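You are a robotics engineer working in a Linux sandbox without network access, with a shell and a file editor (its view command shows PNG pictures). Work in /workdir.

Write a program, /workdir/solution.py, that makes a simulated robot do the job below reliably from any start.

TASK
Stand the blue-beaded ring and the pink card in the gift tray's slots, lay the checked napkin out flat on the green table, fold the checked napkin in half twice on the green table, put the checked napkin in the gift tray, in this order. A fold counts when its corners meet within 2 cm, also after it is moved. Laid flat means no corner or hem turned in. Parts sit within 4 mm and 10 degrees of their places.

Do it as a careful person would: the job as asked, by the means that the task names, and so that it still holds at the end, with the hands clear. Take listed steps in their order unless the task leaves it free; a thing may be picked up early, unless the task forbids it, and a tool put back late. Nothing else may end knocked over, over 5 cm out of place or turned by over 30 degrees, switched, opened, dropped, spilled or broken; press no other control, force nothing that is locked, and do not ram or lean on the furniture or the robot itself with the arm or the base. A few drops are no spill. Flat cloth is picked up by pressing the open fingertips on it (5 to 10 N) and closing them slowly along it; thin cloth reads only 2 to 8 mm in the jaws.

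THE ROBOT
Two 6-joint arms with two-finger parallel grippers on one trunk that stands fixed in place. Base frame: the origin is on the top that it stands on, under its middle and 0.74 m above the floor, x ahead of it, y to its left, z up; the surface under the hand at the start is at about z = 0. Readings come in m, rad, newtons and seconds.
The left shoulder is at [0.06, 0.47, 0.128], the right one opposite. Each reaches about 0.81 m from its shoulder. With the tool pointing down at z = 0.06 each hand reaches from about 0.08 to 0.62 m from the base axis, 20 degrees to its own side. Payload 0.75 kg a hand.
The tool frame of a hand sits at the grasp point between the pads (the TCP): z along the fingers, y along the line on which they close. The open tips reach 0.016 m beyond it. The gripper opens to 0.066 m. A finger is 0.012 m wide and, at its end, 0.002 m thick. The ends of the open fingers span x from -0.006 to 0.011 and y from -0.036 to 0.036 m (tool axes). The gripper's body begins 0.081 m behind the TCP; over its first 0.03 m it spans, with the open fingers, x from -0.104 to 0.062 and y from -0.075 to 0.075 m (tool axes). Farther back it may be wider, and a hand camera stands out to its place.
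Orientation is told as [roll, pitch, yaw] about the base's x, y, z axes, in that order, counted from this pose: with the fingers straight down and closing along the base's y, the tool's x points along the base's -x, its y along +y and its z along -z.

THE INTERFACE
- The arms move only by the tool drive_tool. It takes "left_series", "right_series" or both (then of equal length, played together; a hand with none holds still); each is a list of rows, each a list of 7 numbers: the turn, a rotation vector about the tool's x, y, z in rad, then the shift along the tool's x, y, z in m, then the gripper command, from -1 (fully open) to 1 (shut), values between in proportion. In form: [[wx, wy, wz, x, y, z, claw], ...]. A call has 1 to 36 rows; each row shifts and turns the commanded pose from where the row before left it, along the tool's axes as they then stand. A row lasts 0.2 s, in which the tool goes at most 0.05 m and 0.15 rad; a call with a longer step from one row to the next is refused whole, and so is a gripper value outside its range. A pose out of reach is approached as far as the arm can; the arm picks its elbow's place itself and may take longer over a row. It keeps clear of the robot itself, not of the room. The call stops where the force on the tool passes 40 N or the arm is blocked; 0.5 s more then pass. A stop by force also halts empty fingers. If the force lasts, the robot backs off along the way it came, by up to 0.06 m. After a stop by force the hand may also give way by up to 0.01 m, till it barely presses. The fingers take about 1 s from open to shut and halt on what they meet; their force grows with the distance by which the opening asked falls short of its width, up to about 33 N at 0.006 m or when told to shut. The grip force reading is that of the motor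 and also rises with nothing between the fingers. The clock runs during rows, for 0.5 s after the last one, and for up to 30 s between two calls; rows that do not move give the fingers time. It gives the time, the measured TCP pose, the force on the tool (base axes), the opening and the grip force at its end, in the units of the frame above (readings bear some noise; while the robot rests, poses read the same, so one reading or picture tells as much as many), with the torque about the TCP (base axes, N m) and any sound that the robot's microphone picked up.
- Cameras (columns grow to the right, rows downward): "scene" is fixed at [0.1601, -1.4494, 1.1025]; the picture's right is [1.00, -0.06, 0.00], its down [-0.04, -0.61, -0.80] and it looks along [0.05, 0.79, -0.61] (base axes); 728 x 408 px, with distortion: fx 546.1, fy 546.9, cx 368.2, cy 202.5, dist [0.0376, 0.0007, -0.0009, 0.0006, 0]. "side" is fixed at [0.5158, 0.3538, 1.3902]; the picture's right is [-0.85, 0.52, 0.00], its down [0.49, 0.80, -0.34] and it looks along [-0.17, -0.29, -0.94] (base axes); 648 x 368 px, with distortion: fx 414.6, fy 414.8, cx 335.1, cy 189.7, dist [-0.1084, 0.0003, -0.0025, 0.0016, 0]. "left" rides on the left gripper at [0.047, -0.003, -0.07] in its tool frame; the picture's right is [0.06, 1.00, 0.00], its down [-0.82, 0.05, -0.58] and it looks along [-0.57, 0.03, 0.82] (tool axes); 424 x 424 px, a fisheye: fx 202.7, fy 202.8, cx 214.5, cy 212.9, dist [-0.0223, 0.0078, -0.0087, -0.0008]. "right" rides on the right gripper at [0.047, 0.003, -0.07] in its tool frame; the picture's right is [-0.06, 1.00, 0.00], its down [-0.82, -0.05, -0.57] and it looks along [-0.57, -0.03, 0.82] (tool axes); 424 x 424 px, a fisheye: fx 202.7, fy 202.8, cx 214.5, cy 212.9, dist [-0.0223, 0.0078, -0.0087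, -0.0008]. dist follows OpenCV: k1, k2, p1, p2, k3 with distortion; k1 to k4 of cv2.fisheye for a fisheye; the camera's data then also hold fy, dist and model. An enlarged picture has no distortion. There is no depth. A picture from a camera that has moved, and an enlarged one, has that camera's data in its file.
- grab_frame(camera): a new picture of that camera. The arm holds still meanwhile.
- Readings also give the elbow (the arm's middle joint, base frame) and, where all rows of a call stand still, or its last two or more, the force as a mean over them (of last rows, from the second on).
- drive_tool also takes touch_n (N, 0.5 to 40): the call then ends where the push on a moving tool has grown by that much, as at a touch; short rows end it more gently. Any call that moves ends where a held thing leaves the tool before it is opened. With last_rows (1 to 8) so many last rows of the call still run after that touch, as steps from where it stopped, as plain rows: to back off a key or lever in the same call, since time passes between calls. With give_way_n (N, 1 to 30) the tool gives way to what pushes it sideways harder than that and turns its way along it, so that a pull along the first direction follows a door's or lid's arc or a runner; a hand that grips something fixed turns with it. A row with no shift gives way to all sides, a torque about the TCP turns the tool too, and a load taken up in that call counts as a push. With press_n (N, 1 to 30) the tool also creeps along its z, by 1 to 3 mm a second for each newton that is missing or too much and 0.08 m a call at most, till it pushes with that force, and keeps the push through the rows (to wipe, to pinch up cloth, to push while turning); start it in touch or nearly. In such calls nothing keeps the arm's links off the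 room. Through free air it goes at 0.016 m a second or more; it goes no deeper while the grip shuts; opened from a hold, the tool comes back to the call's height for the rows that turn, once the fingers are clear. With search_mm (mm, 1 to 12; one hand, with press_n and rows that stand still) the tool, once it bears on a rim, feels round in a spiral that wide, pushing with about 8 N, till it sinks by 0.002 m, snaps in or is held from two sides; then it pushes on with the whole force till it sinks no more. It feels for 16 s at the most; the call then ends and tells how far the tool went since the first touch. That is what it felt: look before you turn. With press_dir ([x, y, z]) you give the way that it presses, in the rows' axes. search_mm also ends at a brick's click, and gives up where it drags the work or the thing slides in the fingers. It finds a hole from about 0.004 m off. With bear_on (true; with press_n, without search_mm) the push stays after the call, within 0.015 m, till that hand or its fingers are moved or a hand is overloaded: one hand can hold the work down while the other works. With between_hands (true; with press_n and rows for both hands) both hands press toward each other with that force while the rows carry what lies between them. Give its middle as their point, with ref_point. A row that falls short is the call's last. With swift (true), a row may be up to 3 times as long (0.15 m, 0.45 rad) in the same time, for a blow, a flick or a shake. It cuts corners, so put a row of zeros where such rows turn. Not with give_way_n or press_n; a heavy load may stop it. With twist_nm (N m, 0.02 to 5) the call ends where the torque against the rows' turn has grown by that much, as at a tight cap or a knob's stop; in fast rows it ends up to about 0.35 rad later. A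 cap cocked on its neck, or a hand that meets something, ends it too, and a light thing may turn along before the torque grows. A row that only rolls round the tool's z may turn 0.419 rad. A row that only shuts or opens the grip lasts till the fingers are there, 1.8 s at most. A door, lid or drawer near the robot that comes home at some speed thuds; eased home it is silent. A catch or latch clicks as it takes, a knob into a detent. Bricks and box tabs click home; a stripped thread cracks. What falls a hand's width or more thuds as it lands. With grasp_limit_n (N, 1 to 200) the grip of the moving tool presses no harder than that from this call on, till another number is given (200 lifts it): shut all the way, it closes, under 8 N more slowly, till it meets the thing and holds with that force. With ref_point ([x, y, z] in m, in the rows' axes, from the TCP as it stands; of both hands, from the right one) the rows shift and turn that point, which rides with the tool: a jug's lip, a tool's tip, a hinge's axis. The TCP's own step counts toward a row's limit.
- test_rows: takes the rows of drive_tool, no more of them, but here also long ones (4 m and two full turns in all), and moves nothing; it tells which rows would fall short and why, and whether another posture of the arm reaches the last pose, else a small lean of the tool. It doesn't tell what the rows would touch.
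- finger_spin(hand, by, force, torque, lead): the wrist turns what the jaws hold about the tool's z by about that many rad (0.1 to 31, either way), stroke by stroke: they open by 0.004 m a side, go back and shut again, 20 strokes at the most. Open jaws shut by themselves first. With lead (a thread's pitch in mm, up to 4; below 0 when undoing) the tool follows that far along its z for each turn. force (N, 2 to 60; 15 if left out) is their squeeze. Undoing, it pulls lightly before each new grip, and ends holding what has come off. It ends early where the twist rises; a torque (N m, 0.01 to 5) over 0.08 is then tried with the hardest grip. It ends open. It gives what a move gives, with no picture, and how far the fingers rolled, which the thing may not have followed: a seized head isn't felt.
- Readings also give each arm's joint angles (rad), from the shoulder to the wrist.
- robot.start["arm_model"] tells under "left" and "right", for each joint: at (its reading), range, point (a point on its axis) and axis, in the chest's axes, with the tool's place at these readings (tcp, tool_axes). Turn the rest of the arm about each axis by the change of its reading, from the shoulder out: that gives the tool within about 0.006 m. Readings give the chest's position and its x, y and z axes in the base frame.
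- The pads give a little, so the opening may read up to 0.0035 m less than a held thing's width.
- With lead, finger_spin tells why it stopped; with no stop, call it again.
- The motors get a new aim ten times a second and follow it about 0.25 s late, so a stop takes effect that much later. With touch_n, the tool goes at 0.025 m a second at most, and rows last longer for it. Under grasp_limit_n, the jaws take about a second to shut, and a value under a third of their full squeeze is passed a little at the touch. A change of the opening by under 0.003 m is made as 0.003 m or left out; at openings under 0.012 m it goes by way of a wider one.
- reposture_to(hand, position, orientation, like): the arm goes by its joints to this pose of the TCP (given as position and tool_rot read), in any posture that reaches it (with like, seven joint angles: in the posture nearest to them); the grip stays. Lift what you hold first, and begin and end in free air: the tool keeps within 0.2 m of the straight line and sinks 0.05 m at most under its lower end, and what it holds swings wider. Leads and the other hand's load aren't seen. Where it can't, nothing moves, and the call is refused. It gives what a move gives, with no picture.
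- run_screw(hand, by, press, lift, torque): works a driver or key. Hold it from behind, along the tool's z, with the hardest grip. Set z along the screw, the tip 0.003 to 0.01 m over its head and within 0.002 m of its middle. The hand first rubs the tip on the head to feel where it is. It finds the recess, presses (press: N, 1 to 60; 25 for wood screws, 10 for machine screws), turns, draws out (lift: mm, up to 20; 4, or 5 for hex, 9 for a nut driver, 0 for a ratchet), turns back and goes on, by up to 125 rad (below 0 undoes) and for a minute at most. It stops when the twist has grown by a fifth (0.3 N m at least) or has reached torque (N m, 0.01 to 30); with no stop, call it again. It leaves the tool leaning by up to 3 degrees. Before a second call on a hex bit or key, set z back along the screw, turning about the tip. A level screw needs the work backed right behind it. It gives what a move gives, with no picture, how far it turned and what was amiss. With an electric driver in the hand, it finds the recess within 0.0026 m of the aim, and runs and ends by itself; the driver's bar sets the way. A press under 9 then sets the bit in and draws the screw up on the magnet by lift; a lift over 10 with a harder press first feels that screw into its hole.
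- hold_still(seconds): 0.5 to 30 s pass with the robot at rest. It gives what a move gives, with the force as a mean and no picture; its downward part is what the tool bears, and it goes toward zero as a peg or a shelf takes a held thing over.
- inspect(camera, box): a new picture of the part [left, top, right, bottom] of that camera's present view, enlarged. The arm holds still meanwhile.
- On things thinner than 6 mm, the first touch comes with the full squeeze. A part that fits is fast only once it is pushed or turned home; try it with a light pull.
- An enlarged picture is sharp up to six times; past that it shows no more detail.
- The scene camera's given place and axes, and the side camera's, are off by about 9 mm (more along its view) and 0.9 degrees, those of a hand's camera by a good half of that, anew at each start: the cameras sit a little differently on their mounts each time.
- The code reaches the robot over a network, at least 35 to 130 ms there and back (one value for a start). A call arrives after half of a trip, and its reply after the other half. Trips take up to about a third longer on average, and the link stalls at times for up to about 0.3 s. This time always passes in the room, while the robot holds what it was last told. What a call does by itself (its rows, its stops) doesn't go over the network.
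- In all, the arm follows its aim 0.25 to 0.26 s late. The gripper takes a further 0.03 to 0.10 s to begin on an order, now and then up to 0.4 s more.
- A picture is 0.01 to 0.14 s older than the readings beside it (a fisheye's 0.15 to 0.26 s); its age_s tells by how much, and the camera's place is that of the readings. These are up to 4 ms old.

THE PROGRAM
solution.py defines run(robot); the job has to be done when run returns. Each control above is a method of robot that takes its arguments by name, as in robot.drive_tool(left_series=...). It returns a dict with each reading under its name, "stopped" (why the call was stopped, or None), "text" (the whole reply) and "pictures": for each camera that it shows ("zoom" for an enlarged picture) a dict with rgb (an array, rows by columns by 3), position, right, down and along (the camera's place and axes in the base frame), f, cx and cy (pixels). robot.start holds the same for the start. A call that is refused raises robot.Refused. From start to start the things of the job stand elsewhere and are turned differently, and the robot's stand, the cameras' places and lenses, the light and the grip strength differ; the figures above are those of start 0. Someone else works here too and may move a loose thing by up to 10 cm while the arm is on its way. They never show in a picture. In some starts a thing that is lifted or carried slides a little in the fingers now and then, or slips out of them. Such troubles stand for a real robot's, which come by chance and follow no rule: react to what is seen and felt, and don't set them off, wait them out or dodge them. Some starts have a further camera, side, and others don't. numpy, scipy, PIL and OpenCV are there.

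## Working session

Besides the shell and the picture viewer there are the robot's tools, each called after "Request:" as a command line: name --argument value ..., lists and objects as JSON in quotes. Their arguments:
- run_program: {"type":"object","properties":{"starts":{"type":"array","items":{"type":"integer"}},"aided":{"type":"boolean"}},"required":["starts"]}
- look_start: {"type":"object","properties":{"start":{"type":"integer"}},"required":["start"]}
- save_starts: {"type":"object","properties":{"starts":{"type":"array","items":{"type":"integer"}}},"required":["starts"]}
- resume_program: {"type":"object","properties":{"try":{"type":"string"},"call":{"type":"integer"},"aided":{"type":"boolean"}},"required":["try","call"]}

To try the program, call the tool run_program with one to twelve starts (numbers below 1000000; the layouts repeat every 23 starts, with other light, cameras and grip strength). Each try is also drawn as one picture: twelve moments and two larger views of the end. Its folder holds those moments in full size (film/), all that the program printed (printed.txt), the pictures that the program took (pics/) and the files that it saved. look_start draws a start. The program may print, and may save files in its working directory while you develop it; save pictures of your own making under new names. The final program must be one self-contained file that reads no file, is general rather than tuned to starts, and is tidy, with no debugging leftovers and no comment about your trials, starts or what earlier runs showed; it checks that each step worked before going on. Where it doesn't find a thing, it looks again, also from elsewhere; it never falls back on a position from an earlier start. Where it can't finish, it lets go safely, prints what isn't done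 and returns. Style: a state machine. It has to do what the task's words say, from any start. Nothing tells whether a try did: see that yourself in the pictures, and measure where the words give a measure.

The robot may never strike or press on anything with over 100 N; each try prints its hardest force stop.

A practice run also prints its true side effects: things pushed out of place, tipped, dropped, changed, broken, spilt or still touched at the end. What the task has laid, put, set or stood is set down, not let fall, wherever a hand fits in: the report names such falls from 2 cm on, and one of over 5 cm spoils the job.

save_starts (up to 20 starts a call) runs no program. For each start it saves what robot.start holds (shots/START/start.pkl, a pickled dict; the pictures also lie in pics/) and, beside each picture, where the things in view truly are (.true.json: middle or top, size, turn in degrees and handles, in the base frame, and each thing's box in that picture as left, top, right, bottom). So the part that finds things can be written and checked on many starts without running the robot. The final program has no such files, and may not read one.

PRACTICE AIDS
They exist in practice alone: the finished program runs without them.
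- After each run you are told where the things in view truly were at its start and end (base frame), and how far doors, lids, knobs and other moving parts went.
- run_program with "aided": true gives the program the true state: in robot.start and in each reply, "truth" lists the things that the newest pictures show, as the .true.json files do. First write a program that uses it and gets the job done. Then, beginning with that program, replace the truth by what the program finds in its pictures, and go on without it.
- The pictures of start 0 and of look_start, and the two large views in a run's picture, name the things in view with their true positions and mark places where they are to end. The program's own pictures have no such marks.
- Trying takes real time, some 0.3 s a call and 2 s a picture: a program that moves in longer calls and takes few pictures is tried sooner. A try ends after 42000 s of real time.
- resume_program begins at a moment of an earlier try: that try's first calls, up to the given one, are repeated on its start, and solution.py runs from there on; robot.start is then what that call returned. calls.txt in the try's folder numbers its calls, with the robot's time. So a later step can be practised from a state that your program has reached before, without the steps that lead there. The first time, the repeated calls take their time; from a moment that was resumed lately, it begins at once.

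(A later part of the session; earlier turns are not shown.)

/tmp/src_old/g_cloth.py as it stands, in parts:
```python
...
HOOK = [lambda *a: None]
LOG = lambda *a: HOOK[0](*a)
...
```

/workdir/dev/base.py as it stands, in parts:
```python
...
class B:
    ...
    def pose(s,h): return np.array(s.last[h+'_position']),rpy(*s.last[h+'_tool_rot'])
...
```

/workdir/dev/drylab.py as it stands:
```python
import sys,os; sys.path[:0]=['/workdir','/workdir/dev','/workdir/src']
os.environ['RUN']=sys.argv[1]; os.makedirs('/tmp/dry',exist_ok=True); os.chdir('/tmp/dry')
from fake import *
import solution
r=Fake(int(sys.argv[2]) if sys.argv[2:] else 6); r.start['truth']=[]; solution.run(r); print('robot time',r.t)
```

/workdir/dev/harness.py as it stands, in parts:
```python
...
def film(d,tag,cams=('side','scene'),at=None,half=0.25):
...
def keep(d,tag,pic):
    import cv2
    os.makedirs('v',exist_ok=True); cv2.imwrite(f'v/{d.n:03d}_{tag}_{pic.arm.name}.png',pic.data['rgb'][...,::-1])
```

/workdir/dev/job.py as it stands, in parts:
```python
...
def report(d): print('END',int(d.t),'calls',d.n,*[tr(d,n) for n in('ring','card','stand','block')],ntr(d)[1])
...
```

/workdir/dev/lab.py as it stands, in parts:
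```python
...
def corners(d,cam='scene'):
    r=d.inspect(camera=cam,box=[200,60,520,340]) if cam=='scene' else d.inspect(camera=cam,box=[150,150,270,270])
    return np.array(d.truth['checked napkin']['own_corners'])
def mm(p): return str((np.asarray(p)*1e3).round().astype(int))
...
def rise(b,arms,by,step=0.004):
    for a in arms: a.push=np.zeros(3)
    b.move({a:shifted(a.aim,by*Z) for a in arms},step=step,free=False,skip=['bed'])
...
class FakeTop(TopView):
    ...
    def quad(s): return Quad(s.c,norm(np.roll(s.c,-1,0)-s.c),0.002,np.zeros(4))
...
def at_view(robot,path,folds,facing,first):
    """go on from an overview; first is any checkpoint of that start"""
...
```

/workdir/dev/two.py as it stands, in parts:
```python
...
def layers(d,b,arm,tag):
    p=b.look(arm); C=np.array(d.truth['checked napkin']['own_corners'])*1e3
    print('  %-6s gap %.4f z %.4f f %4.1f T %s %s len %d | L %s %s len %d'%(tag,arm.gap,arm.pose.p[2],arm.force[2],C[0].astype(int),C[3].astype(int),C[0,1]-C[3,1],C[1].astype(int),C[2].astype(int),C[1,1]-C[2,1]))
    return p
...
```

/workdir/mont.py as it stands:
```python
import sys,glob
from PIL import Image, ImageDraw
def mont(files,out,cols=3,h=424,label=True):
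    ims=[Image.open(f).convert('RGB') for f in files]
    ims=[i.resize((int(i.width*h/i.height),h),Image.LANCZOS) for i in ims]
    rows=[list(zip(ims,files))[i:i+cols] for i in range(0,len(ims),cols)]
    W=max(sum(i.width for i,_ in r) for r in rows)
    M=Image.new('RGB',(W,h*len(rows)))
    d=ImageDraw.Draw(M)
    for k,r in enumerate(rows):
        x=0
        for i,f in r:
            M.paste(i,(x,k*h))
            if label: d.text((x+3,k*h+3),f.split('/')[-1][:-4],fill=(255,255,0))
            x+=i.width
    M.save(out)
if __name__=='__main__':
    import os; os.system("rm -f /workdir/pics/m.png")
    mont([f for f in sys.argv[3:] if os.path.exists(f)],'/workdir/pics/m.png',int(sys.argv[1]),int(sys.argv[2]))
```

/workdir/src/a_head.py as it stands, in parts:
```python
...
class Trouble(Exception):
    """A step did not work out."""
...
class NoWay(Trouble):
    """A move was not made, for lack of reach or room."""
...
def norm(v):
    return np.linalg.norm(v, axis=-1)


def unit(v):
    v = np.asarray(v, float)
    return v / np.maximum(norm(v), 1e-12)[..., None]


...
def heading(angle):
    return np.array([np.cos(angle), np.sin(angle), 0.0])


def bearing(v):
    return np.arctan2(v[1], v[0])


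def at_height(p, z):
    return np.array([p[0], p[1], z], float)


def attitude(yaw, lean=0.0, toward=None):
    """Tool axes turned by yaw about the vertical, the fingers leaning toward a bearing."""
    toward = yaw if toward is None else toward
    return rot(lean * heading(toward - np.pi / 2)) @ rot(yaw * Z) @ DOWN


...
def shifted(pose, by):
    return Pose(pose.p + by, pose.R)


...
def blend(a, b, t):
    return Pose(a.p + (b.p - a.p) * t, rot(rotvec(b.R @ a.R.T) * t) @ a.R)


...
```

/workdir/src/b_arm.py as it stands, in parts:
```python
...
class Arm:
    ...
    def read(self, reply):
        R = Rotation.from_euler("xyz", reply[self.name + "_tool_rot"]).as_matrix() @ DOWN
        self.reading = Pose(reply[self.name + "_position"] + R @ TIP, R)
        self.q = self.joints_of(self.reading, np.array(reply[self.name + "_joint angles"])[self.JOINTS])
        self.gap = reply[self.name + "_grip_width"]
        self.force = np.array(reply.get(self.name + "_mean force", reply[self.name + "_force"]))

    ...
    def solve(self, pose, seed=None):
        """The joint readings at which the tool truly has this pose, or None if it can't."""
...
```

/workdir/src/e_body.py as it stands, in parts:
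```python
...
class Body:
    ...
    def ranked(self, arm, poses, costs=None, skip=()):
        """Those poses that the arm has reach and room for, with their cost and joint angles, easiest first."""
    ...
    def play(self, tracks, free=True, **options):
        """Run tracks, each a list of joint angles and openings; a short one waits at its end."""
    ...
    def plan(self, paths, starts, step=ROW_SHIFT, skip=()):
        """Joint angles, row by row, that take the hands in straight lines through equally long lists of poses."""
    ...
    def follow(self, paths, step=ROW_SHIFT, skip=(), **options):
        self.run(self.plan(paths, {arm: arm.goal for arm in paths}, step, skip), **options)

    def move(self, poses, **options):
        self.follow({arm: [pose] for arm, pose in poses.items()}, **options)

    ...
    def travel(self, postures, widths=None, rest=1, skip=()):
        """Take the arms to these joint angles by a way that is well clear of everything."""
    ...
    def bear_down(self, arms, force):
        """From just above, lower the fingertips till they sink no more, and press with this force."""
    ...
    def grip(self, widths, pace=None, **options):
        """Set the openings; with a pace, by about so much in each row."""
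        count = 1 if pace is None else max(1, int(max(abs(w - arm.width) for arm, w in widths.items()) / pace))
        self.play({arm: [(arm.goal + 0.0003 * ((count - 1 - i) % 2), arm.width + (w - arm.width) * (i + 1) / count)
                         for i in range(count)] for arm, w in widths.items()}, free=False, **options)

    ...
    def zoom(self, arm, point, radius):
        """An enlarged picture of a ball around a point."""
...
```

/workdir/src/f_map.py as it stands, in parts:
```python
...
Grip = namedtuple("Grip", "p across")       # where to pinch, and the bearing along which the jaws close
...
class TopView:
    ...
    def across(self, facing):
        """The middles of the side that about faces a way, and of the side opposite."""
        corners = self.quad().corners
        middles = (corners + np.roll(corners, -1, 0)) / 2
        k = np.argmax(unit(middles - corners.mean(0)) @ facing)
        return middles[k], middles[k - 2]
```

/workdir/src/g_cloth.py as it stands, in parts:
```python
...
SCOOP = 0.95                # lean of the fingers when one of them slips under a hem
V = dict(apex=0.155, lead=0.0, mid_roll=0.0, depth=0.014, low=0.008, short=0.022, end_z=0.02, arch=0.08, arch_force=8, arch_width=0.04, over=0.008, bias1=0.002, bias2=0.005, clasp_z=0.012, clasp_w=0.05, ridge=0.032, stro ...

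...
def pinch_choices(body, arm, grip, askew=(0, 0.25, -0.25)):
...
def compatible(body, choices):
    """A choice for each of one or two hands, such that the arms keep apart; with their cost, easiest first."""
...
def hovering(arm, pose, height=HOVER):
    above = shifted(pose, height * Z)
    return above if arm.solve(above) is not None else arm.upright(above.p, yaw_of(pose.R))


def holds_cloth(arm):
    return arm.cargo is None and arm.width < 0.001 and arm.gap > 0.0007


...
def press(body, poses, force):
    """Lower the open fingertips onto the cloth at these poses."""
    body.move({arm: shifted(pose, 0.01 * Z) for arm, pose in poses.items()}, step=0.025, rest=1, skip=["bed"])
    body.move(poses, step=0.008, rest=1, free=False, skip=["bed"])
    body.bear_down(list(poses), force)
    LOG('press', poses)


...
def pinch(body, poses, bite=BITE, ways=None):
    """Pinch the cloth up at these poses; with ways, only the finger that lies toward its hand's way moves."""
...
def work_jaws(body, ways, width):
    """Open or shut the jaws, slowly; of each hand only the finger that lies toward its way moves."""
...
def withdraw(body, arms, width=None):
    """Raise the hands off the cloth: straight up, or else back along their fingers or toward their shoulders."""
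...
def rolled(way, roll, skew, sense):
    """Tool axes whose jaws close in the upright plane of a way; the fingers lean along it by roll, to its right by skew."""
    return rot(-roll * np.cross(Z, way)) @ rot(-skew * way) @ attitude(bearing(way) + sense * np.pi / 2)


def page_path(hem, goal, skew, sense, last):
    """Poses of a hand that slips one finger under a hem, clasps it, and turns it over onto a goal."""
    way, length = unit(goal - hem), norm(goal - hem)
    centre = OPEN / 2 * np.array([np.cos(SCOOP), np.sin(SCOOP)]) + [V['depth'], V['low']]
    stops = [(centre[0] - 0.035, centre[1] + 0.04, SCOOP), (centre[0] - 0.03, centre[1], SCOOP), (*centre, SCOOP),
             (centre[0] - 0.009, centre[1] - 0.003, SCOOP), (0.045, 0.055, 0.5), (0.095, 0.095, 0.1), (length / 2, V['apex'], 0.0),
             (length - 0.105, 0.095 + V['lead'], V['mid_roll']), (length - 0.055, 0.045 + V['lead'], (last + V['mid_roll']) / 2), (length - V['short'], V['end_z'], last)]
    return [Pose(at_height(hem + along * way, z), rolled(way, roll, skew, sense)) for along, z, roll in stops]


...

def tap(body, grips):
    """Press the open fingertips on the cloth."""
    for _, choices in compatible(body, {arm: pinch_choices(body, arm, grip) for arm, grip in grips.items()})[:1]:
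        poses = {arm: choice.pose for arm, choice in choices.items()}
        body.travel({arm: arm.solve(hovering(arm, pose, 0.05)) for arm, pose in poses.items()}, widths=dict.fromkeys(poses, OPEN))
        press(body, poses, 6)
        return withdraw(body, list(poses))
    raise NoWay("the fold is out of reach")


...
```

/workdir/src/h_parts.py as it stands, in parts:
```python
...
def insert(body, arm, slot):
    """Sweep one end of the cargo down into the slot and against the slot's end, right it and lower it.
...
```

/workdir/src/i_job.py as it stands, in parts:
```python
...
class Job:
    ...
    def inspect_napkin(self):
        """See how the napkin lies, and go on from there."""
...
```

View /workdir/pics/m.png

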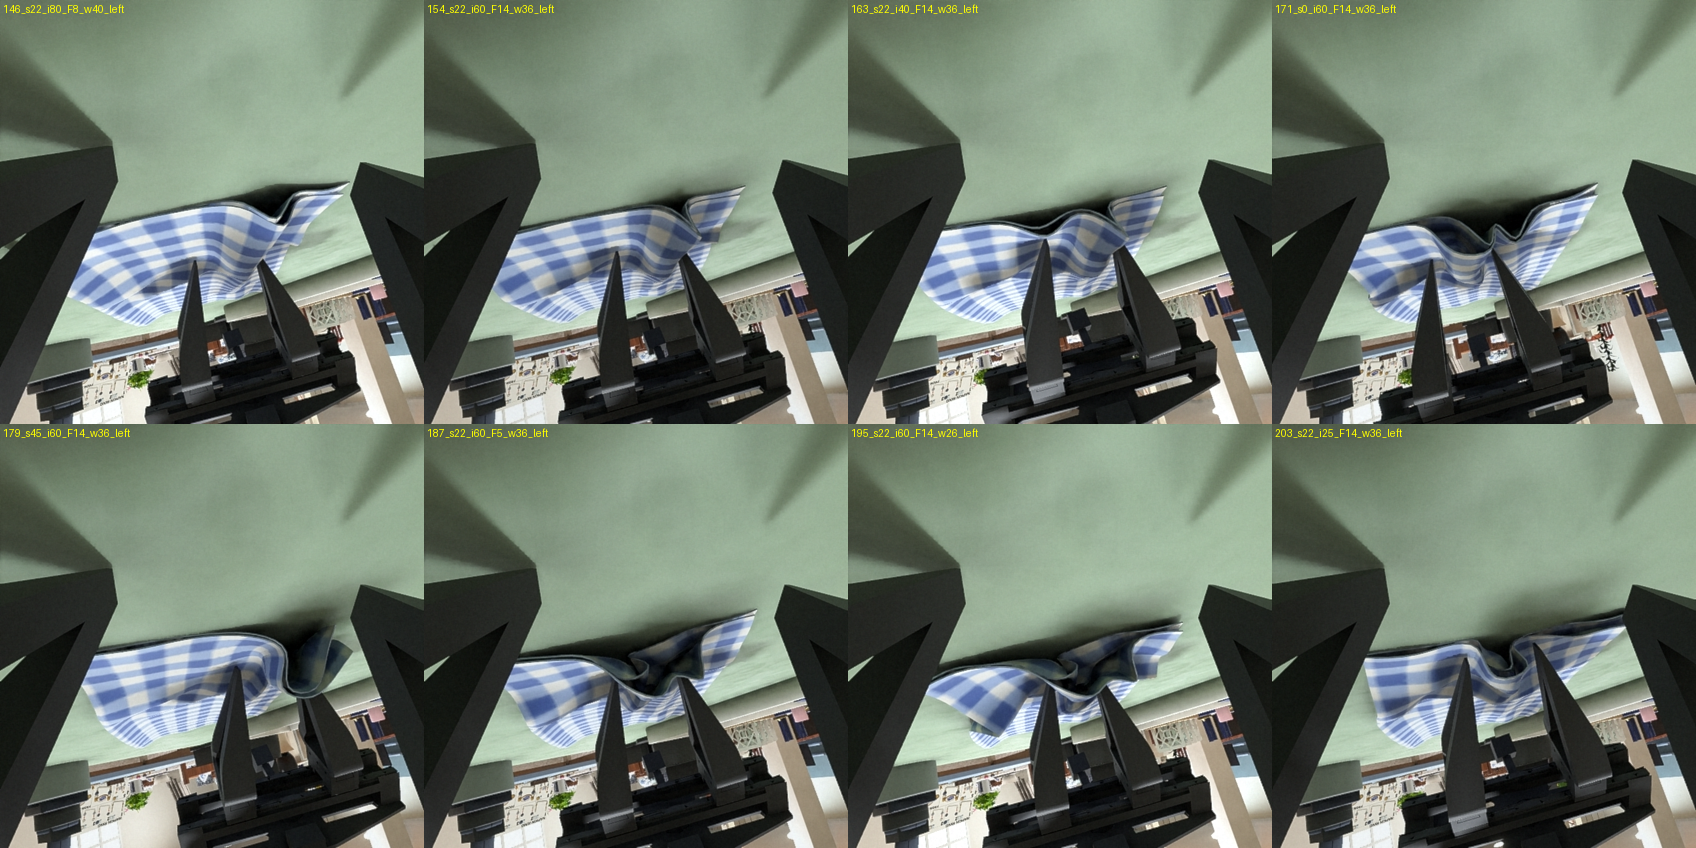

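```bash
cd /workdir; python - <<'E'
s=open('src/g_cloth.py').read()
old=s[s.index("def page_path("):s.index("def tap(")]
new='''def page_path(corner, goal, inward, skew, sense, last):
    """Poses of a hand that slips one finger under a hem beside its corner, clasps it, and turns it over onto a goal."""
    way, length = unit(goal - corner), norm(goal - corner)
    deep, high = OPEN / 2 * np.array([np.cos(SCOOP), np.sin(SCOOP)]) + [V['depth'], V['low']]
    enter, hold = V['enter'], V['hold']
    stops = [(deep - 0.035, enter, high + 0.04, SCOOP), (deep - 0.03, enter, high, SCOOP), (deep, enter, high, SCOOP),
             (deep, hold, high, SCOOP), (deep - 0.009, hold, high - 0.003, SCOOP)]
    stops += [(along, hold - V['aside'], z, roll) for along, z, roll in (
        (0.045, 0.055, 0.5), (0.095, 0.095, 0.1), (length / 2, V['apex'], 0.0), (length - 0.105, 0.095 + V['lead'], V['mid_roll']),
        (length - 0.055, 0.045 + V['lead'], (last + V['mid_roll']) / 2), (length - V['short'], V['end_z'], last))]
    return [Pose(at_height(corner + along * way + inset * inward, z), rolled(way, roll, skew, sense))
            for along, inset, z, roll in stops]


def plan_page(body, corner, goal, inward):
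    """The left hand's poses that turn a corner over onto a goal, and the right hand's pose that arches the hem up."""
    left, right, way = body.left, body.right, unit(goal - corner)
    arches = pinch_choices(body, right, Grip(corner + V['arch'] * way + 0.04 * inward, bearing(inward)), [0])
    for last, skew, sense in itertools.product((-0.4, -0.2, 0.0, 0.2), (0.0, -0.2, -0.4, -0.6), (1, -1)):
        path = page_path(corner, goal, inward, skew, sense, last)
        try:
            entry = body.ranked(left, path[2:3])
            for _, choices in compatible(body, {left: entry, right: arches})[:1]:
                for poses in (path[1::-1], path[3:] + [shifted(path[-1], 0.06 * Z)]):
                    body.plan({left: poses}, {left: entry[0].q}, skip=["arms"])
                LOG('page', last, skew, sense)
                return path, choices[right].pose
        except NoWay:
            continue
    raise NoWay("the napkin can't be folded where it lies")


def clasp_hem(body, path, arch, inward):
    """The right hand arches the hem up, and the left one slips a finger under it and clasps it."""
    left, right = body.arms
    body.travel({left: left.solve(path[0]), right: right.solve(hovering(right, arch, 0.05))}, widths={left: OPEN, right: 0.064})
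    body.move({left: path[1], right: shifted(arch, 0.02 * Z)}, step=0.012, rest=1)
    press(body, {right: arch}, V['arch_force'])
    work_jaws(body, {right: -inward}, V['arch_width'])
    LOG('cloth', 'arched')
    body.follow({left: path[2:4]}, step=0.006, rest=1, free=False)
    LOG('cloth', 'entered')
    body.play({left: [(left.solve(blend(*path[3:5], t), left.goal), (1 - t) * OPEN) for t in np.linspace(0, 1, 7)[1:]] + [
        (left.solve(path[4], left.goal), 0.0)] * 2}, free=False)
    LOG('cloth', 'clasped')
    work_jaws(body, {right: -inward}, 0.06)
    withdraw(body, [right])
    if not holds_cloth(left):
        raise Trouble("the clasp of the hem came up empty")


'''
s=s.replace(old,new).replace("V = dict(","V = dict(enter=0.05, hold=0.066, aside=0.003, ").replace("arch=0.08, arch_force=8, arch_width=0.04","arch=0.06, arch_force=12, arch_width=0.036").replace("low=0.008","low=0.006")
open('src/g_cloth.py','w').write(s)
E
cat > solution.py <<'E'
import sys; sys.path.insert(0,'/workdir/dev')
from clasp import *
@guarded
def run(robot):
    d,b,job=at_view(robot,'/workdir/runs/065_start6/v/139_top.pkl',1,heading(-0.78),'/workdir/runs/012_start6/fold0.pkl')
    L,R=b.arms; log0=HOOK[0]
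    def log(tag,*a):
        if tag=='page': print(tag,*a)
        if tag=='cloth' and d.truth:
            if a[0] in('arched','entered'): keep(d,a[0],b.zoom(L,L.pose.p-0.02*Z,0.06))
            else: film(d,a[0],('scene',),[0.33,0.03,0.04],0.2)
            print(' ',d.n,a[0],mm(L.pose.p),L.gap,mm(R.pose.p),R.gap,'|',*map(mm,d.truth['checked napkin']['own_corners'])); return
        log0(tag,*a)
    HOOK[0]=log
    far,near=job.top.across(heading(-2.35)); u=unit(far-near); v=np.cross(Z,u); C=job.top.quad().corners
    corner,goal=(C[norm(C-p-0.085*v).argmin()] for p in(near,far)); print(mm(corner),mm(goal))
    path,arch=plan_page(b,corner,goal,-v); clasp_hem(b,path,arch,-v); b.travel({R:R.parked})
    for k in range(5,11):
        b.follow({L:path[k:k+1]},step=0.015,free=False)
        if k in(6,7,8,9): LOG('cloth','k%d'%k)
    b.grip({L:OPEN},pace=0.01); withdraw(b,[L])
    job.folds=2; job.napkin=far-0.085*u; HOOK[0]=lambda *a:None; job.inspect_napkin(); log('cloth','end'); report(d)
E
python dev/drylab.py 70 | tail -4
```

```text
  162 k9 [289 -74  45] 0.003 [ 340 -440  240] 0.06 | [390 161   4] [390 168   1] [ 386 -174    1] [ 393 -173    3]
  166 end [267 -99 105] 0.066 [ 340 -440  240] 0.06 | [390 161   4] [390 168   1] [ 386 -174    1] [ 393 -173    3]
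END 34 calls 166 ring [127 292  38] y159 t0 card [236 428  38] y-68 t2 stand [237 429  13] y-68 t0 block [210 275  15] y-90 t0 open 0.50 top 16 pairs 7 8 [ 393 -173    3] [ 386 -174    1] [390 161   4] [390 168   1]
robot time 34.4
```

Request:
resume_program --try "065_start6" --call 139 --aided true

```text
start 6: the program ran to its end; ended at 256 s after 30 calls; force stops 0; side effects: none; picture: runs/070_start6/film.png
truly, at the start (base frame, m): blue-beaded ring middle [0.127, 0.292, 0.038], turned 159.0 degrees; pink card middle [0.236, 0.428, 0.038], turned -68.0 degrees; checked napkin middle [0.408, 0.293, 0.024], its own corners [[0.302, 0.297, 0.009], [0.389, 0.221, 0.001], [0.391, 0.221, 0.019], [0.433, 0.418, 0.003]], 19% lying open; green table top [0.33, 0.005, 0.0], turned -90.0 degrees; gift tray top [0.305, -0.33, 0.005], turned -90.0 degrees; card stand middle [0.237, 0.429, 0.013], turned -68.0 degrees; ring block middle [0.21, 0.275, 0.015], turned -90.0 degrees; gift tray middle [0.33, -0.33, 0.016], turned -90.0 degrees
truly, at the end (base frame, m): blue-beaded ring middle [0.127, 0.292, 0.038], turned 159.0 degrees; pink card middle [0.236, 0.428, 0.038], turned -68.0 degrees; checked napkin middle [0.317, -0.029, 0.005], its own corners [[0.301, -0.147, 0.003], [0.473, -0.034, 0.001], [0.293, -0.153, 0.001], [0.296, -0.158, 0.001]], 33% lying open; green table top [0.33, 0.005, 0.0], turned -90.0 degrees; gift tray top [0.305, -0.33, 0.005], turned -90.0 degrees; gift tray middle [0.33, -0.33, 0.016], turned -90.0 degrees; ring block middle [0.21, 0.275, 0.015], turned -90.0 degrees; card stand middle [0.237, 0.429, 0.013], turned -68.0 degrees
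```

```bash
cd /workdir; cat runs/070_start6/out.txt;  python mont.py 4 330 runs/070_start6/v/*.png
```

```text
[525  94   2] [ 299 -158    2]
page -0.4 -0.4 1
  146 arched [485 125  32] 0.0655 [448  79   6] 0.0364 | [511  87   3] [516  89   1] [ 293 -153    1] [ 297 -157    4]
  148 entered [457 114  33] 0.0658 [449  80   7] 0.0364 | [511  88   3] [514  96   1] [ 293 -153    1] [ 297 -157    4]
  150 clasped [461 123  27] 0.0015 [449  80   7] 0.0364 | [510  96  10] [516  93   1] [ 293 -153    1] [ 297 -157    4]
  156 k6 [412  66  91] 0.0015 [ 339 -439  243] 0.0597 | [464  41  98] [521  93   2] [ 293 -153    1] [ 297 -157    5]
  158 k7 [361  11 151] 0.0015 [ 339 -439  243] 0.0597 | [413 -16 159] [518  95  10] [ 293 -153    1] [ 297 -157    5]
  160 k8 [318 -36  94] 0.0015 [ 338 -439  243] 0.0597 | [361 -74 100] [497  30   1] [ 293 -153    1] [ 297 -157    5]
  162 k9 [284 -73  41] 0.0015 [ 338 -439  243] 0.0597 | [ 315 -119   38] [492   6   1] [ 293 -153    1] [ 297 -157    4]
  169 end [293 104 301] 0.066 [ 291 -178  299] 0.0656 | [ 301 -147    3] [473 -34   1] [ 293 -153    1] [ 296 -158    1]
END 254 calls 169 ring [127 292  38] y159 t0 card [236 428  38] y-68 t2 stand [237 429  13] y-68 t0 block [210 275  15] y-90 t0 open 0.33 top 31
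```

View /workdir/pics/m.png

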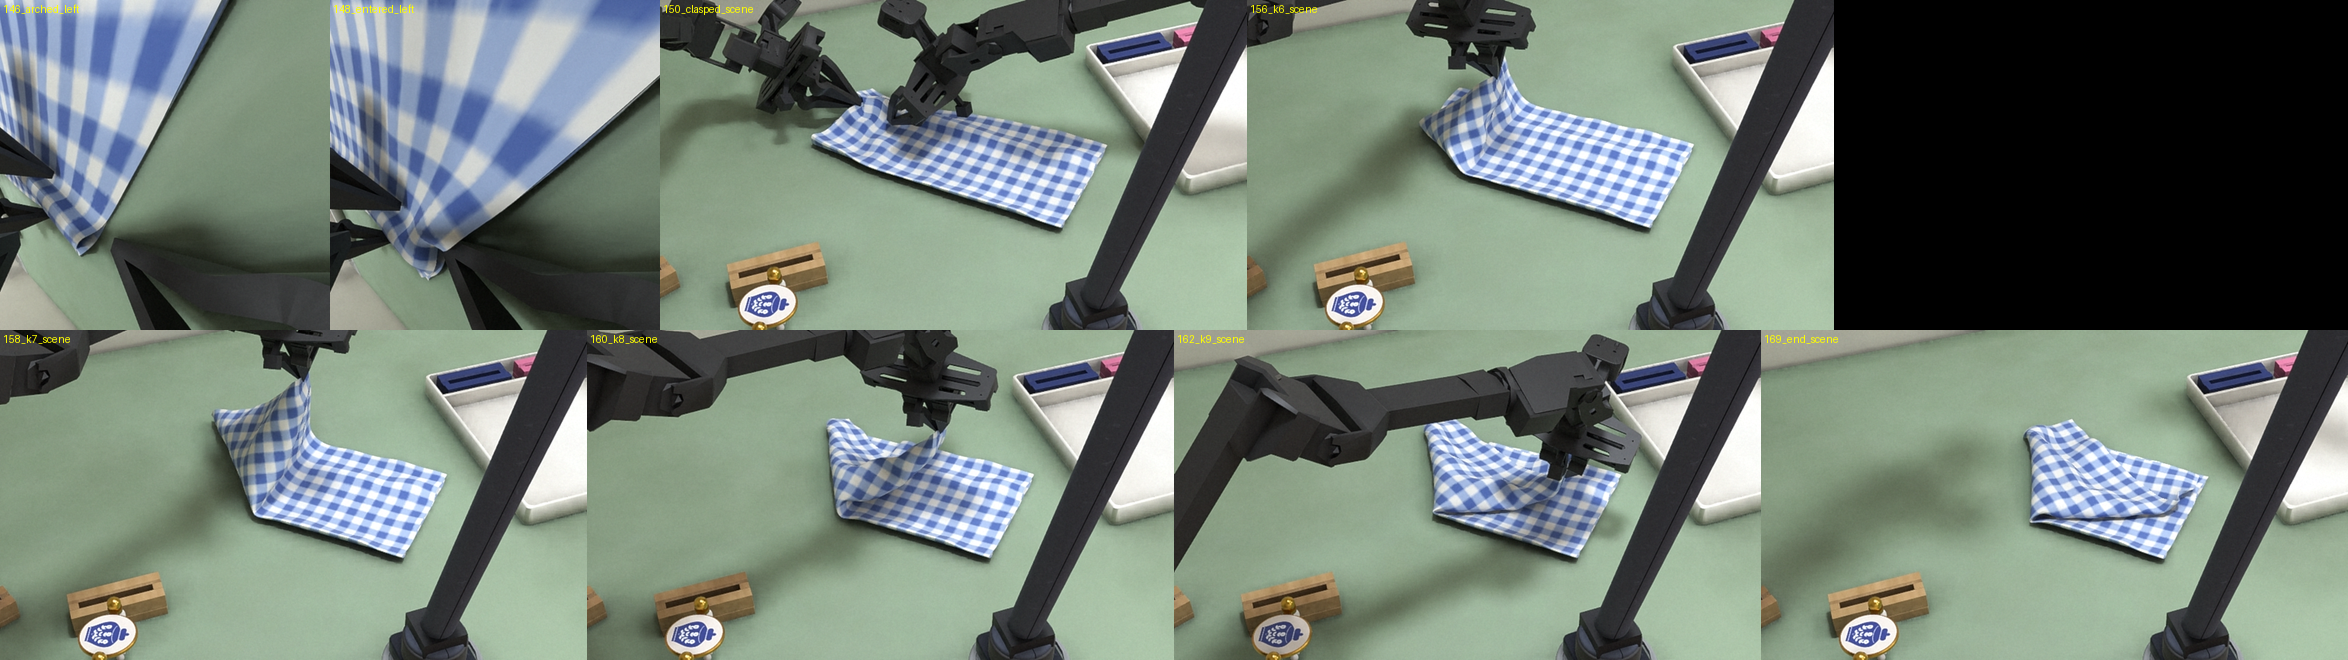

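```bash
cd /workdir; cat > solution.py <<'E'
import sys; sys.path.insert(0,'/workdir/dev')
from clasp import *
@guarded
def run(robot):
    d,b,job=at_view(robot,'/workdir/runs/065_start6/v/139_top.pkl',1,heading(-0.78),'/workdir/runs/012_start6/fold0.pkl')
    L,R=b.arms; HOOK[0]=lambda *a:None
    far,near=job.top.across(heading(-2.35)); u=unit(far-near); v=np.cross(Z,u); end=near-0.085*v
    eye=Pose(at_height(near-0.035*v-0.045*u,0.02),rot(0.3*u)@attitude(bearing(u),0.65)); b.travel({L:L.solve(eye),R:R.parked})
    for inner,inset,force,w,up in((0.07,0.06,8,0.036,0),(0.07,0.04,8,0.036,0),(0.055,0.05,8,0.03,0),(0.07,0.05,8,0.02,0),(0.055,0.05,8,0.0,0.02),(0.045,0.05,8,0.0,0.025)):
        arch=compatible(b,{L:b.ranked(L,[eye]),R:pinch_choices(b,R,Grip(end+(inner-0.032)*v+inset*u,bearing(v)),[0])})
        if not arch: print('skip',inner,inset); continue
        arch=arch[0][1][R].pose
        b.travel({R:R.solve(hovering(R,arch,0.03))},widths={R:0.064}); press(b,{R:arch},force); work_jaws(b,{R:-v},w); aim=R.aim
        if up: rise(b,[R],up)
        keep(d,'in%d_i%d_F%d_w%d'%(inner*1e3,inset*1e3,force,w*1e3),b.zoom(L,at_height(near-0.02*v,0.012),0.075))
        print(inner,inset,force,w,R.gap,mm(R.pose.p),*map(mm,d.truth['checked napkin']['own_corners']))
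        if up: b.move({R:aim},step=0.008,free=False); b.bear_down([R],force)
        work_jaws(b,{R:-v},0.064); rise(b,[R],0.03,0.015)
E
python dev/drylab.py 71 | tail -7
```

```text
0.07 0.06 8 0.036 0.036 [400 131   5] [390 161   4] [390 168   1] [ 386 -174    1] [ 393 -173    3]
0.07 0.04 8 0.036 0.036 [414 146   5] [390 161   4] [390 168   1] [ 386 -174    1] [ 393 -173    3]
0.055 0.05 8 0.03 0.03 [398 147   5] [390 161   4] [390 168   1] [ 386 -174    1] [ 393 -173    3]
0.07 0.05 8 0.02 0.02 [413 133   5] [390 161   4] [390 168   1] [ 386 -174    1] [ 393 -173    3]
0.055 0.05 8 0.0 0.003 [409 136  25] [390 161   4] [390 168   1] [ 386 -174    1] [ 393 -173    3]
0.045 0.05 8 0.0 0.003 [402 143  30] [390 161   4] [390 168   1] [ 386 -174    1] [ 393 -173    3]
robot time 72.2
```

Request:
resume_program --try "065_start6" --call 139 --aided true

```text
start 6: the program ran to its end; ended at 296 s after 60 calls; force stops 0; side effects: none; picture: runs/071_start6/film.png
truly, at the start (base frame, m): blue-beaded ring middle [0.127, 0.292, 0.038], turned 159.0 degrees; pink card middle [0.236, 0.428, 0.038], turned -68.0 degrees; checked napkin middle [0.408, 0.293, 0.024], its own corners [[0.302, 0.297, 0.009], [0.389, 0.221, 0.001], [0.391, 0.221, 0.019], [0.433, 0.418, 0.003]], 19% lying open; green table top [0.33, 0.005, 0.0], turned -90.0 degrees; gift tray top [0.305, -0.33, 0.005], turned -90.0 degrees; card stand middle [0.237, 0.429, 0.013], turned -68.0 degrees; ring block middle [0.21, 0.275, 0.015], turned -90.0 degrees; gift tray middle [0.33, -0.33, 0.016], turned -90.0 degrees
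truly, at the end (base frame, m): blue-beaded ring middle [0.127, 0.292, 0.038], turned 159.0 degrees; pink card middle [0.236, 0.428, 0.038], turned -68.0 degrees; checked napkin middle [0.363, 0.022, 0.003], its own corners [[0.535, 0.073, 0.004], [0.541, 0.075, 0.001], [0.283, -0.147, 0.001], [0.287, -0.152, 0.005]], 48% lying open; green table top [0.33, 0.005, 0.0], turned -90.0 degrees; gift tray top [0.305, -0.33, 0.005], turned -90.0 degrees; ring block middle [0.21, 0.275, 0.015], turned -90.0 degrees; card stand middle [0.237, 0.429, 0.013], turned -68.0 degrees
```

```bash
cd /workdir; cat runs/071_start6/out.txt; for f in runs/071_start6/v/*.png; do python -c "
import cv2,sys; f='$f'; cv2.imwrite(f,cv2.imread(f)[::-1,::-1])"; done; python mont.py 3 424 runs/071_start6/v/*.png
```

```text
0.07 0.06 8 0.036 0.0364 [395 130   7] [512  97   4] [517 102   1] [ 293 -153    1] [ 297 -157    4]
0.07 0.04 8 0.036 0.036 [411 146   7] [519  85   4] [525  89   1] [ 292 -153    1] [ 295 -158    4]
0.055 0.05 8 0.03 0.0287 [395 146   7] [521  80   4] [527  83   1] [ 292 -153    1] [ 295 -158    4]
0.07 0.05 8 0.02 0.0197 [409 133   7] [522  88   4] [528  90   1] [ 288 -151    1] [ 292 -155    5]
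0.055 0.05 8 0.0 0.0024 [409 135  17] [532  77   4] [538  80   1] [ 284 -148    1] [ 287 -152    5]
0.045 0.05 8 0.0 0.0017 [403 141  21] [534  74   4] [540  75   1] [ 283 -147    1] [ 287 -152    5]
```

View /workdir/pics/m.png

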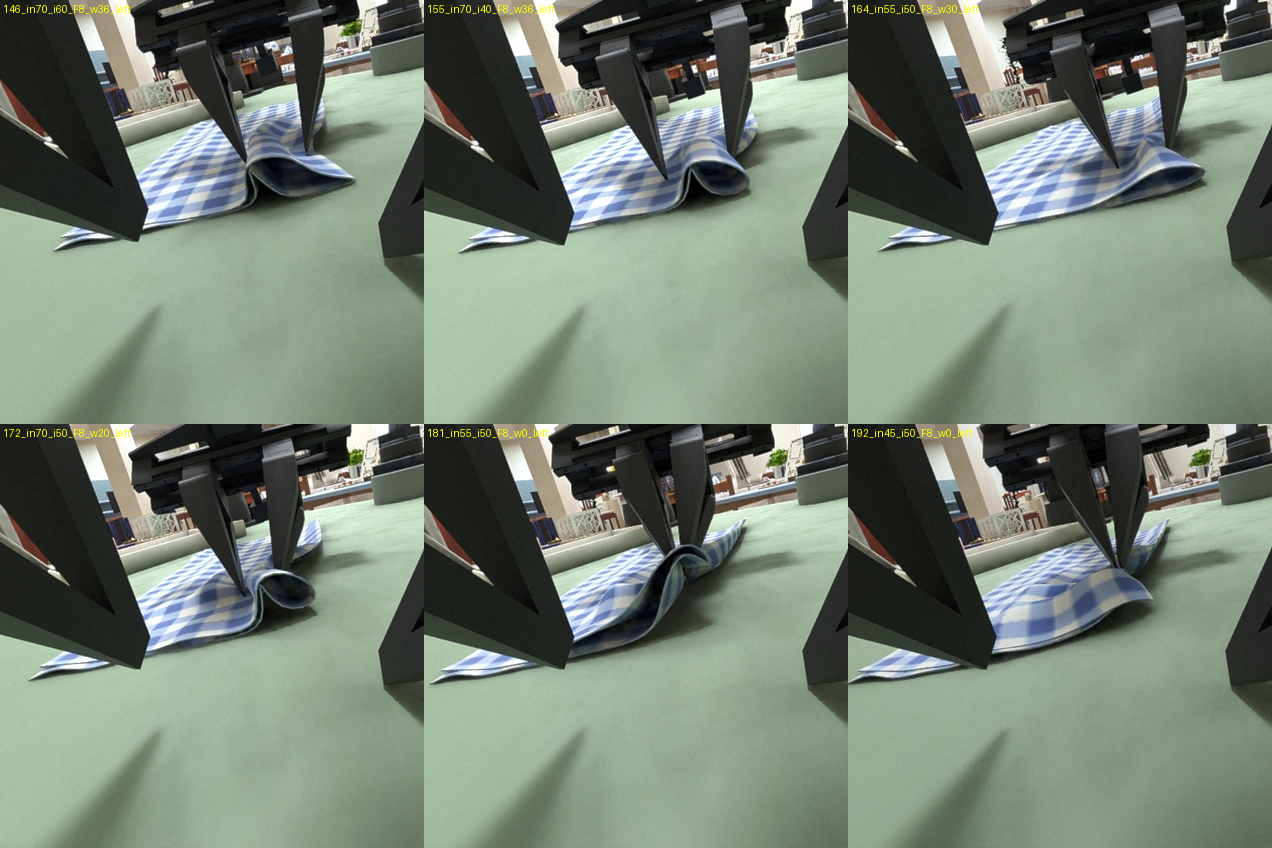

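```bash
cd /workdir; python - <<'E'
s=open('src/g_cloth.py').read()
old=s[s.index("def page_path("):s.index("def tap(")]
new='''def page_path(corner, goal, spine, skew, sense, last):
    """Poses of a hand that sweeps one finger under a hem from the spine's end, clasps the hem near its open
    corner, and turns that over onto a goal."""
    way, inward, length, width = unit(goal - corner), unit(spine - corner), norm(goal - corner), norm(spine - corner)
    deep, high = V['jaws'] / 2 * np.array([np.cos(SCOOP), np.sin(SCOOP)]) + [V['depth'], V['low']]
    hold = V['hold']
    stops = [(deep - 0.03, width + 0.012, high + 0.04, SCOOP), (deep - 0.02, width + 0.012, high, SCOOP), (deep, width + 0.005, high, SCOOP),
             (deep, hold, high, SCOOP), (deep - 0.005, hold, high, SCOOP)]
    stops += [(along, hold - V['aside'], z, roll) for along, z, roll in (
        (0.045, 0.055, 0.5), (0.095, 0.095, 0.1), (length / 2, V['apex'], 0.0), (length - 0.105, 0.095 + V['lead'], V['mid_roll']),
        (length - 0.055, 0.045 + V['lead'], (last + V['mid_roll']) / 2), (length - V['short'], V['end_z'], last))]
    return [Pose(at_height(corner + along * way + inset * inward, z), rolled(way, roll, skew, sense))
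            for along, inset, z, roll in stops]


def plan_page(body, corner, goal, spine):
    """The left hand's poses that turn a corner over onto a goal, and the right hand's pose that lifts the spine."""
    left, right, way, out = body.left, body.right, unit(goal - corner), unit(spine - corner)
    pinches = pinch_choices(body, right, Grip(spine + V['arch'] * way - V['inner'] * out, bearing(out)), [0])
    for last, skew, sense in itertools.product((-0.4, -0.2, 0.0, 0.2), (0.0, -0.2, -0.4, -0.6), (1, -1)):
        path = page_path(corner, goal, spine, skew, sense, last)
        try:
            entry = body.ranked(left, path[2:3])
            for _, choices in compatible(body, {left: entry, right: pinches})[:1]:
                for poses in (path[1::-1], path[3:] + [shifted(path[-1], 0.06 * Z)]):
                    body.plan({left: poses}, {left: entry[0].q}, skip=["arms"])
                LOG('page', last, skew, sense)
                return path, choices[right].pose
        except NoWay:
            continue
    raise NoWay("the napkin can't be folded where it lies")


def clasp_hem(body, path, pose, out):
    """The right hand lifts the spine, and the left one sweeps a finger under the hem and clasps both its layers."""
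    left, right, jaws = body.left, body.right, V['jaws']
    pinch(body, {right: pose}, 0.054, {right: out})
    body.move({right: shifted(right.aim, V['raise'] * Z + 0.008 * out)}, step=0.006, free=False)
    body.travel({left: left.solve(path[0])}, widths={left: jaws})
    body.follow({left: path[1:3]}, step=0.012, rest=1)
    LOG('cloth', 'arched')
    body.move({left: path[3]}, step=0.01, rest=1, free=False)
    LOG('cloth', 'entered')
    body.play({left: [(left.solve(blend(*path[3:5], t), left.goal), (1 - t) * jaws) for t in np.linspace(0, 1, 7)[1:]] + [
        (left.solve(path[4], left.goal), 0.0)] * 2}, free=False)
    LOG('cloth', 'clasped')
    body.move({right: shifted(pose, 0.008 * Z + 0.008 * out)}, step=0.01, free=False)
    work_jaws(body, {right: out}, 0.04)
    withdraw(body, [right])
    if not holds_cloth(left):
        raise Trouble("the clasp of the hem came up empty")


'''
s=s.replace(old,new).replace("V = dict(enter=0.05,","V = dict({'raise':0.012}, jaws=0.05, inner=0.036,").replace("arch=0.06,","arch=0.07,").replace("depth=0.014, low=0.006","depth=0.018, low=0.007").replace("short=0.022","short=0.026")
open('src/g_cloth.py','w').write(s)
E
cat > solution.py <<'E'
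import sys; sys.path.insert(0,'/workdir/dev')
from clasp import *
@guarded
def run(robot):
    d,b,job=at_view(robot,'/workdir/runs/065_start6/v/139_top.pkl',1,heading(-0.78),'/workdir/runs/012_start6/fold0.pkl')
    L,R=b.arms; log0=HOOK[0]
    def log(tag,*a):
        if tag=='page': print(tag,*a)
        if tag=='cloth' and d.truth:
            film(d,a[0],('scene',),[0.36,0.06,0.04],0.19)
            print(' ',d.n,a[0],mm(L.pose.p),L.gap,mm(R.pose.p),R.gap,'|',*map(mm,d.truth['checked napkin']['own_corners'])); return
        log0(tag,*a)
    HOOK[0]=log
    far,near=job.top.across(heading(-2.35)); u=unit(far-near); v=np.cross(Z,u); C=job.top.quad().corners
    corner,goal,spine=(C[norm(C-p).argmin()] for p in(near+0.085*v,far+0.085*v,near-0.085*v)); print(mm(corner),mm(goal))
    path,arch=plan_page(b,corner,goal,spine); clasp_hem(b,path,arch,unit(spine-corner)); b.travel({R:R.parked})
    for k in range(5,11):
        b.follow({L:path[k:k+1]},step=0.015,free=False)
        if k in(6,7,8,9): LOG('cloth','k%d'%k)
    b.grip({L:OPEN},pace=0.01); withdraw(b,[L])
    job.folds=2; job.napkin=far-0.085*u; HOOK[0]=lambda *a:None; job.inspect_napkin(); log('cloth','end'); report(d)
E
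python dev/drylab.py 72 | tail -4
```

```text
  166 k9 [290 -73  45] 0.003 [ 340 -440  240] 0.04 | [390 161   4] [390 168   1] [ 386 -174    1] [ 393 -173    3]
  170 end [271 -94 105] 0.066 [ 340 -440  240] 0.04 | [390 161   4] [390 168   1] [ 386 -174    1] [ 393 -173    3]
END 43 calls 170 ring [127 292  38] y159 t0 card [236 428  38] y-68 t2 stand [237 429  13] y-68 t0 block [210 275  15] y-90 t0 open 0.50 top 16 pairs 7 8 [ 393 -173    3] [ 386 -174    1] [390 161   4] [390 168   1]
robot time 43.8
```

Request:
resume_program --try "065_start6" --call 139 --aided true

```text
start 6: the program ran to its end; ended at 267 s after 35 calls; force stops 0; side effects: none; picture: runs/072_start6/film.png
truly, at the start (base frame, m): blue-beaded ring middle [0.127, 0.292, 0.038], turned 159.0 degrees; pink card middle [0.236, 0.428, 0.038], turned -68.0 degrees; checked napkin middle [0.408, 0.293, 0.024], its own corners [[0.302, 0.297, 0.009], [0.389, 0.221, 0.001], [0.391, 0.221, 0.019], [0.433, 0.418, 0.003]], 19% lying open; green table top [0.33, 0.005, 0.0], turned -90.0 degrees; gift tray top [0.305, -0.33, 0.005], turned -90.0 degrees; card stand middle [0.237, 0.429, 0.013], turned -68.0 degrees; ring block middle [0.21, 0.275, 0.015], turned -90.0 degrees; gift tray middle [0.33, -0.33, 0.016], turned -90.0 degrees
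truly, at the end (base frame, m): blue-beaded ring middle [0.127, 0.292, 0.038], turned 159.0 degrees; pink card middle [0.236, 0.428, 0.038], turned -68.0 degrees; checked napkin middle [0.293, -0.044, 0.004], its own corners [[0.308, -0.154, 0.002], [0.31, -0.158, 0.002], [0.292, -0.151, 0.001], [0.294, -0.156, 0.002]], 27% lying open; green table top [0.33, 0.005, 0.0], turned -90.0 degrees; gift tray top [0.305, -0.33, 0.005], turned -90.0 degrees; gift tray middle [0.33, -0.33, 0.016], turned -90.0 degrees; ring block middle [0.21, 0.275, 0.015], turned -90.0 degrees; card stand middle [0.237, 0.429, 0.013], turned -68.0 degrees
```

```bash
cd /workdir; cat runs/072_start6/out.txt;  python mont.py 4 360 runs/072_start6/v/*.png
```

```text
[525  94   2] [ 299 -158    2]
page -0.4 -0.4 1
 146 pinch [[2.0, -0.9, 1.2]] [0.0017] [0.0017]
  150 arched [378 192  28] 0.05 [377 142  35] 0.0017 | [520  92   4] [526  96   1] [ 293 -151    1] [ 297 -155    5]
  152 entered [454 118  26] 0.0498 [378 142  35] 0.0017 | [523  84   4] [528  89   1] [ 293 -151    1] [ 297 -155    5]
  154 clasped [458 121  24] 0.0019 [378 142  35] 0.0017 | [521  87   8] [527  91   7] [ 293 -151    1] [ 297 -155    5]
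  161 k6 [413  67  91] 0.002 [ 340 -439  242] 0.0403 | [472  22  93] [480  34  98] [ 293 -151    1] [ 297 -155    5]
  163 k7 [363  11 150] 0.002 [ 339 -440  242] 0.0403 | [365 -57 145] [432  18 145] [ 293 -151    1] [ 297 -155    5]
  165 k8 [317 -35  92] 0.002 [ 339 -440  242] 0.0403 | [355 -97  85] [375 -81  95] [ 293 -151    1] [ 297 -155    5]
  167 k9 [285 -71  41] 0.002 [ 339 -440  242] 0.0403 | [ 323 -132   29] [ 322 -132   31] [ 293 -151    1] [ 296 -155    3]
  174 end [291 105 298] 0.0656 [ 293 -178  299] 0.066 | [ 308 -154    2] [ 310 -158    2] [ 292 -151    1] [ 294 -156    2]
END 265 calls 174 ring [127 292  38] y159 t0 card [236 428  38] y-68 t2 stand [237 429  13] y-68 t0 block [210 275  15] y-90 t0 open 0.27 top 19 worst 19 [ 308 -154    2] [ 310 -158    2] [ 294 -156    2] [ 292 -151    1]
```

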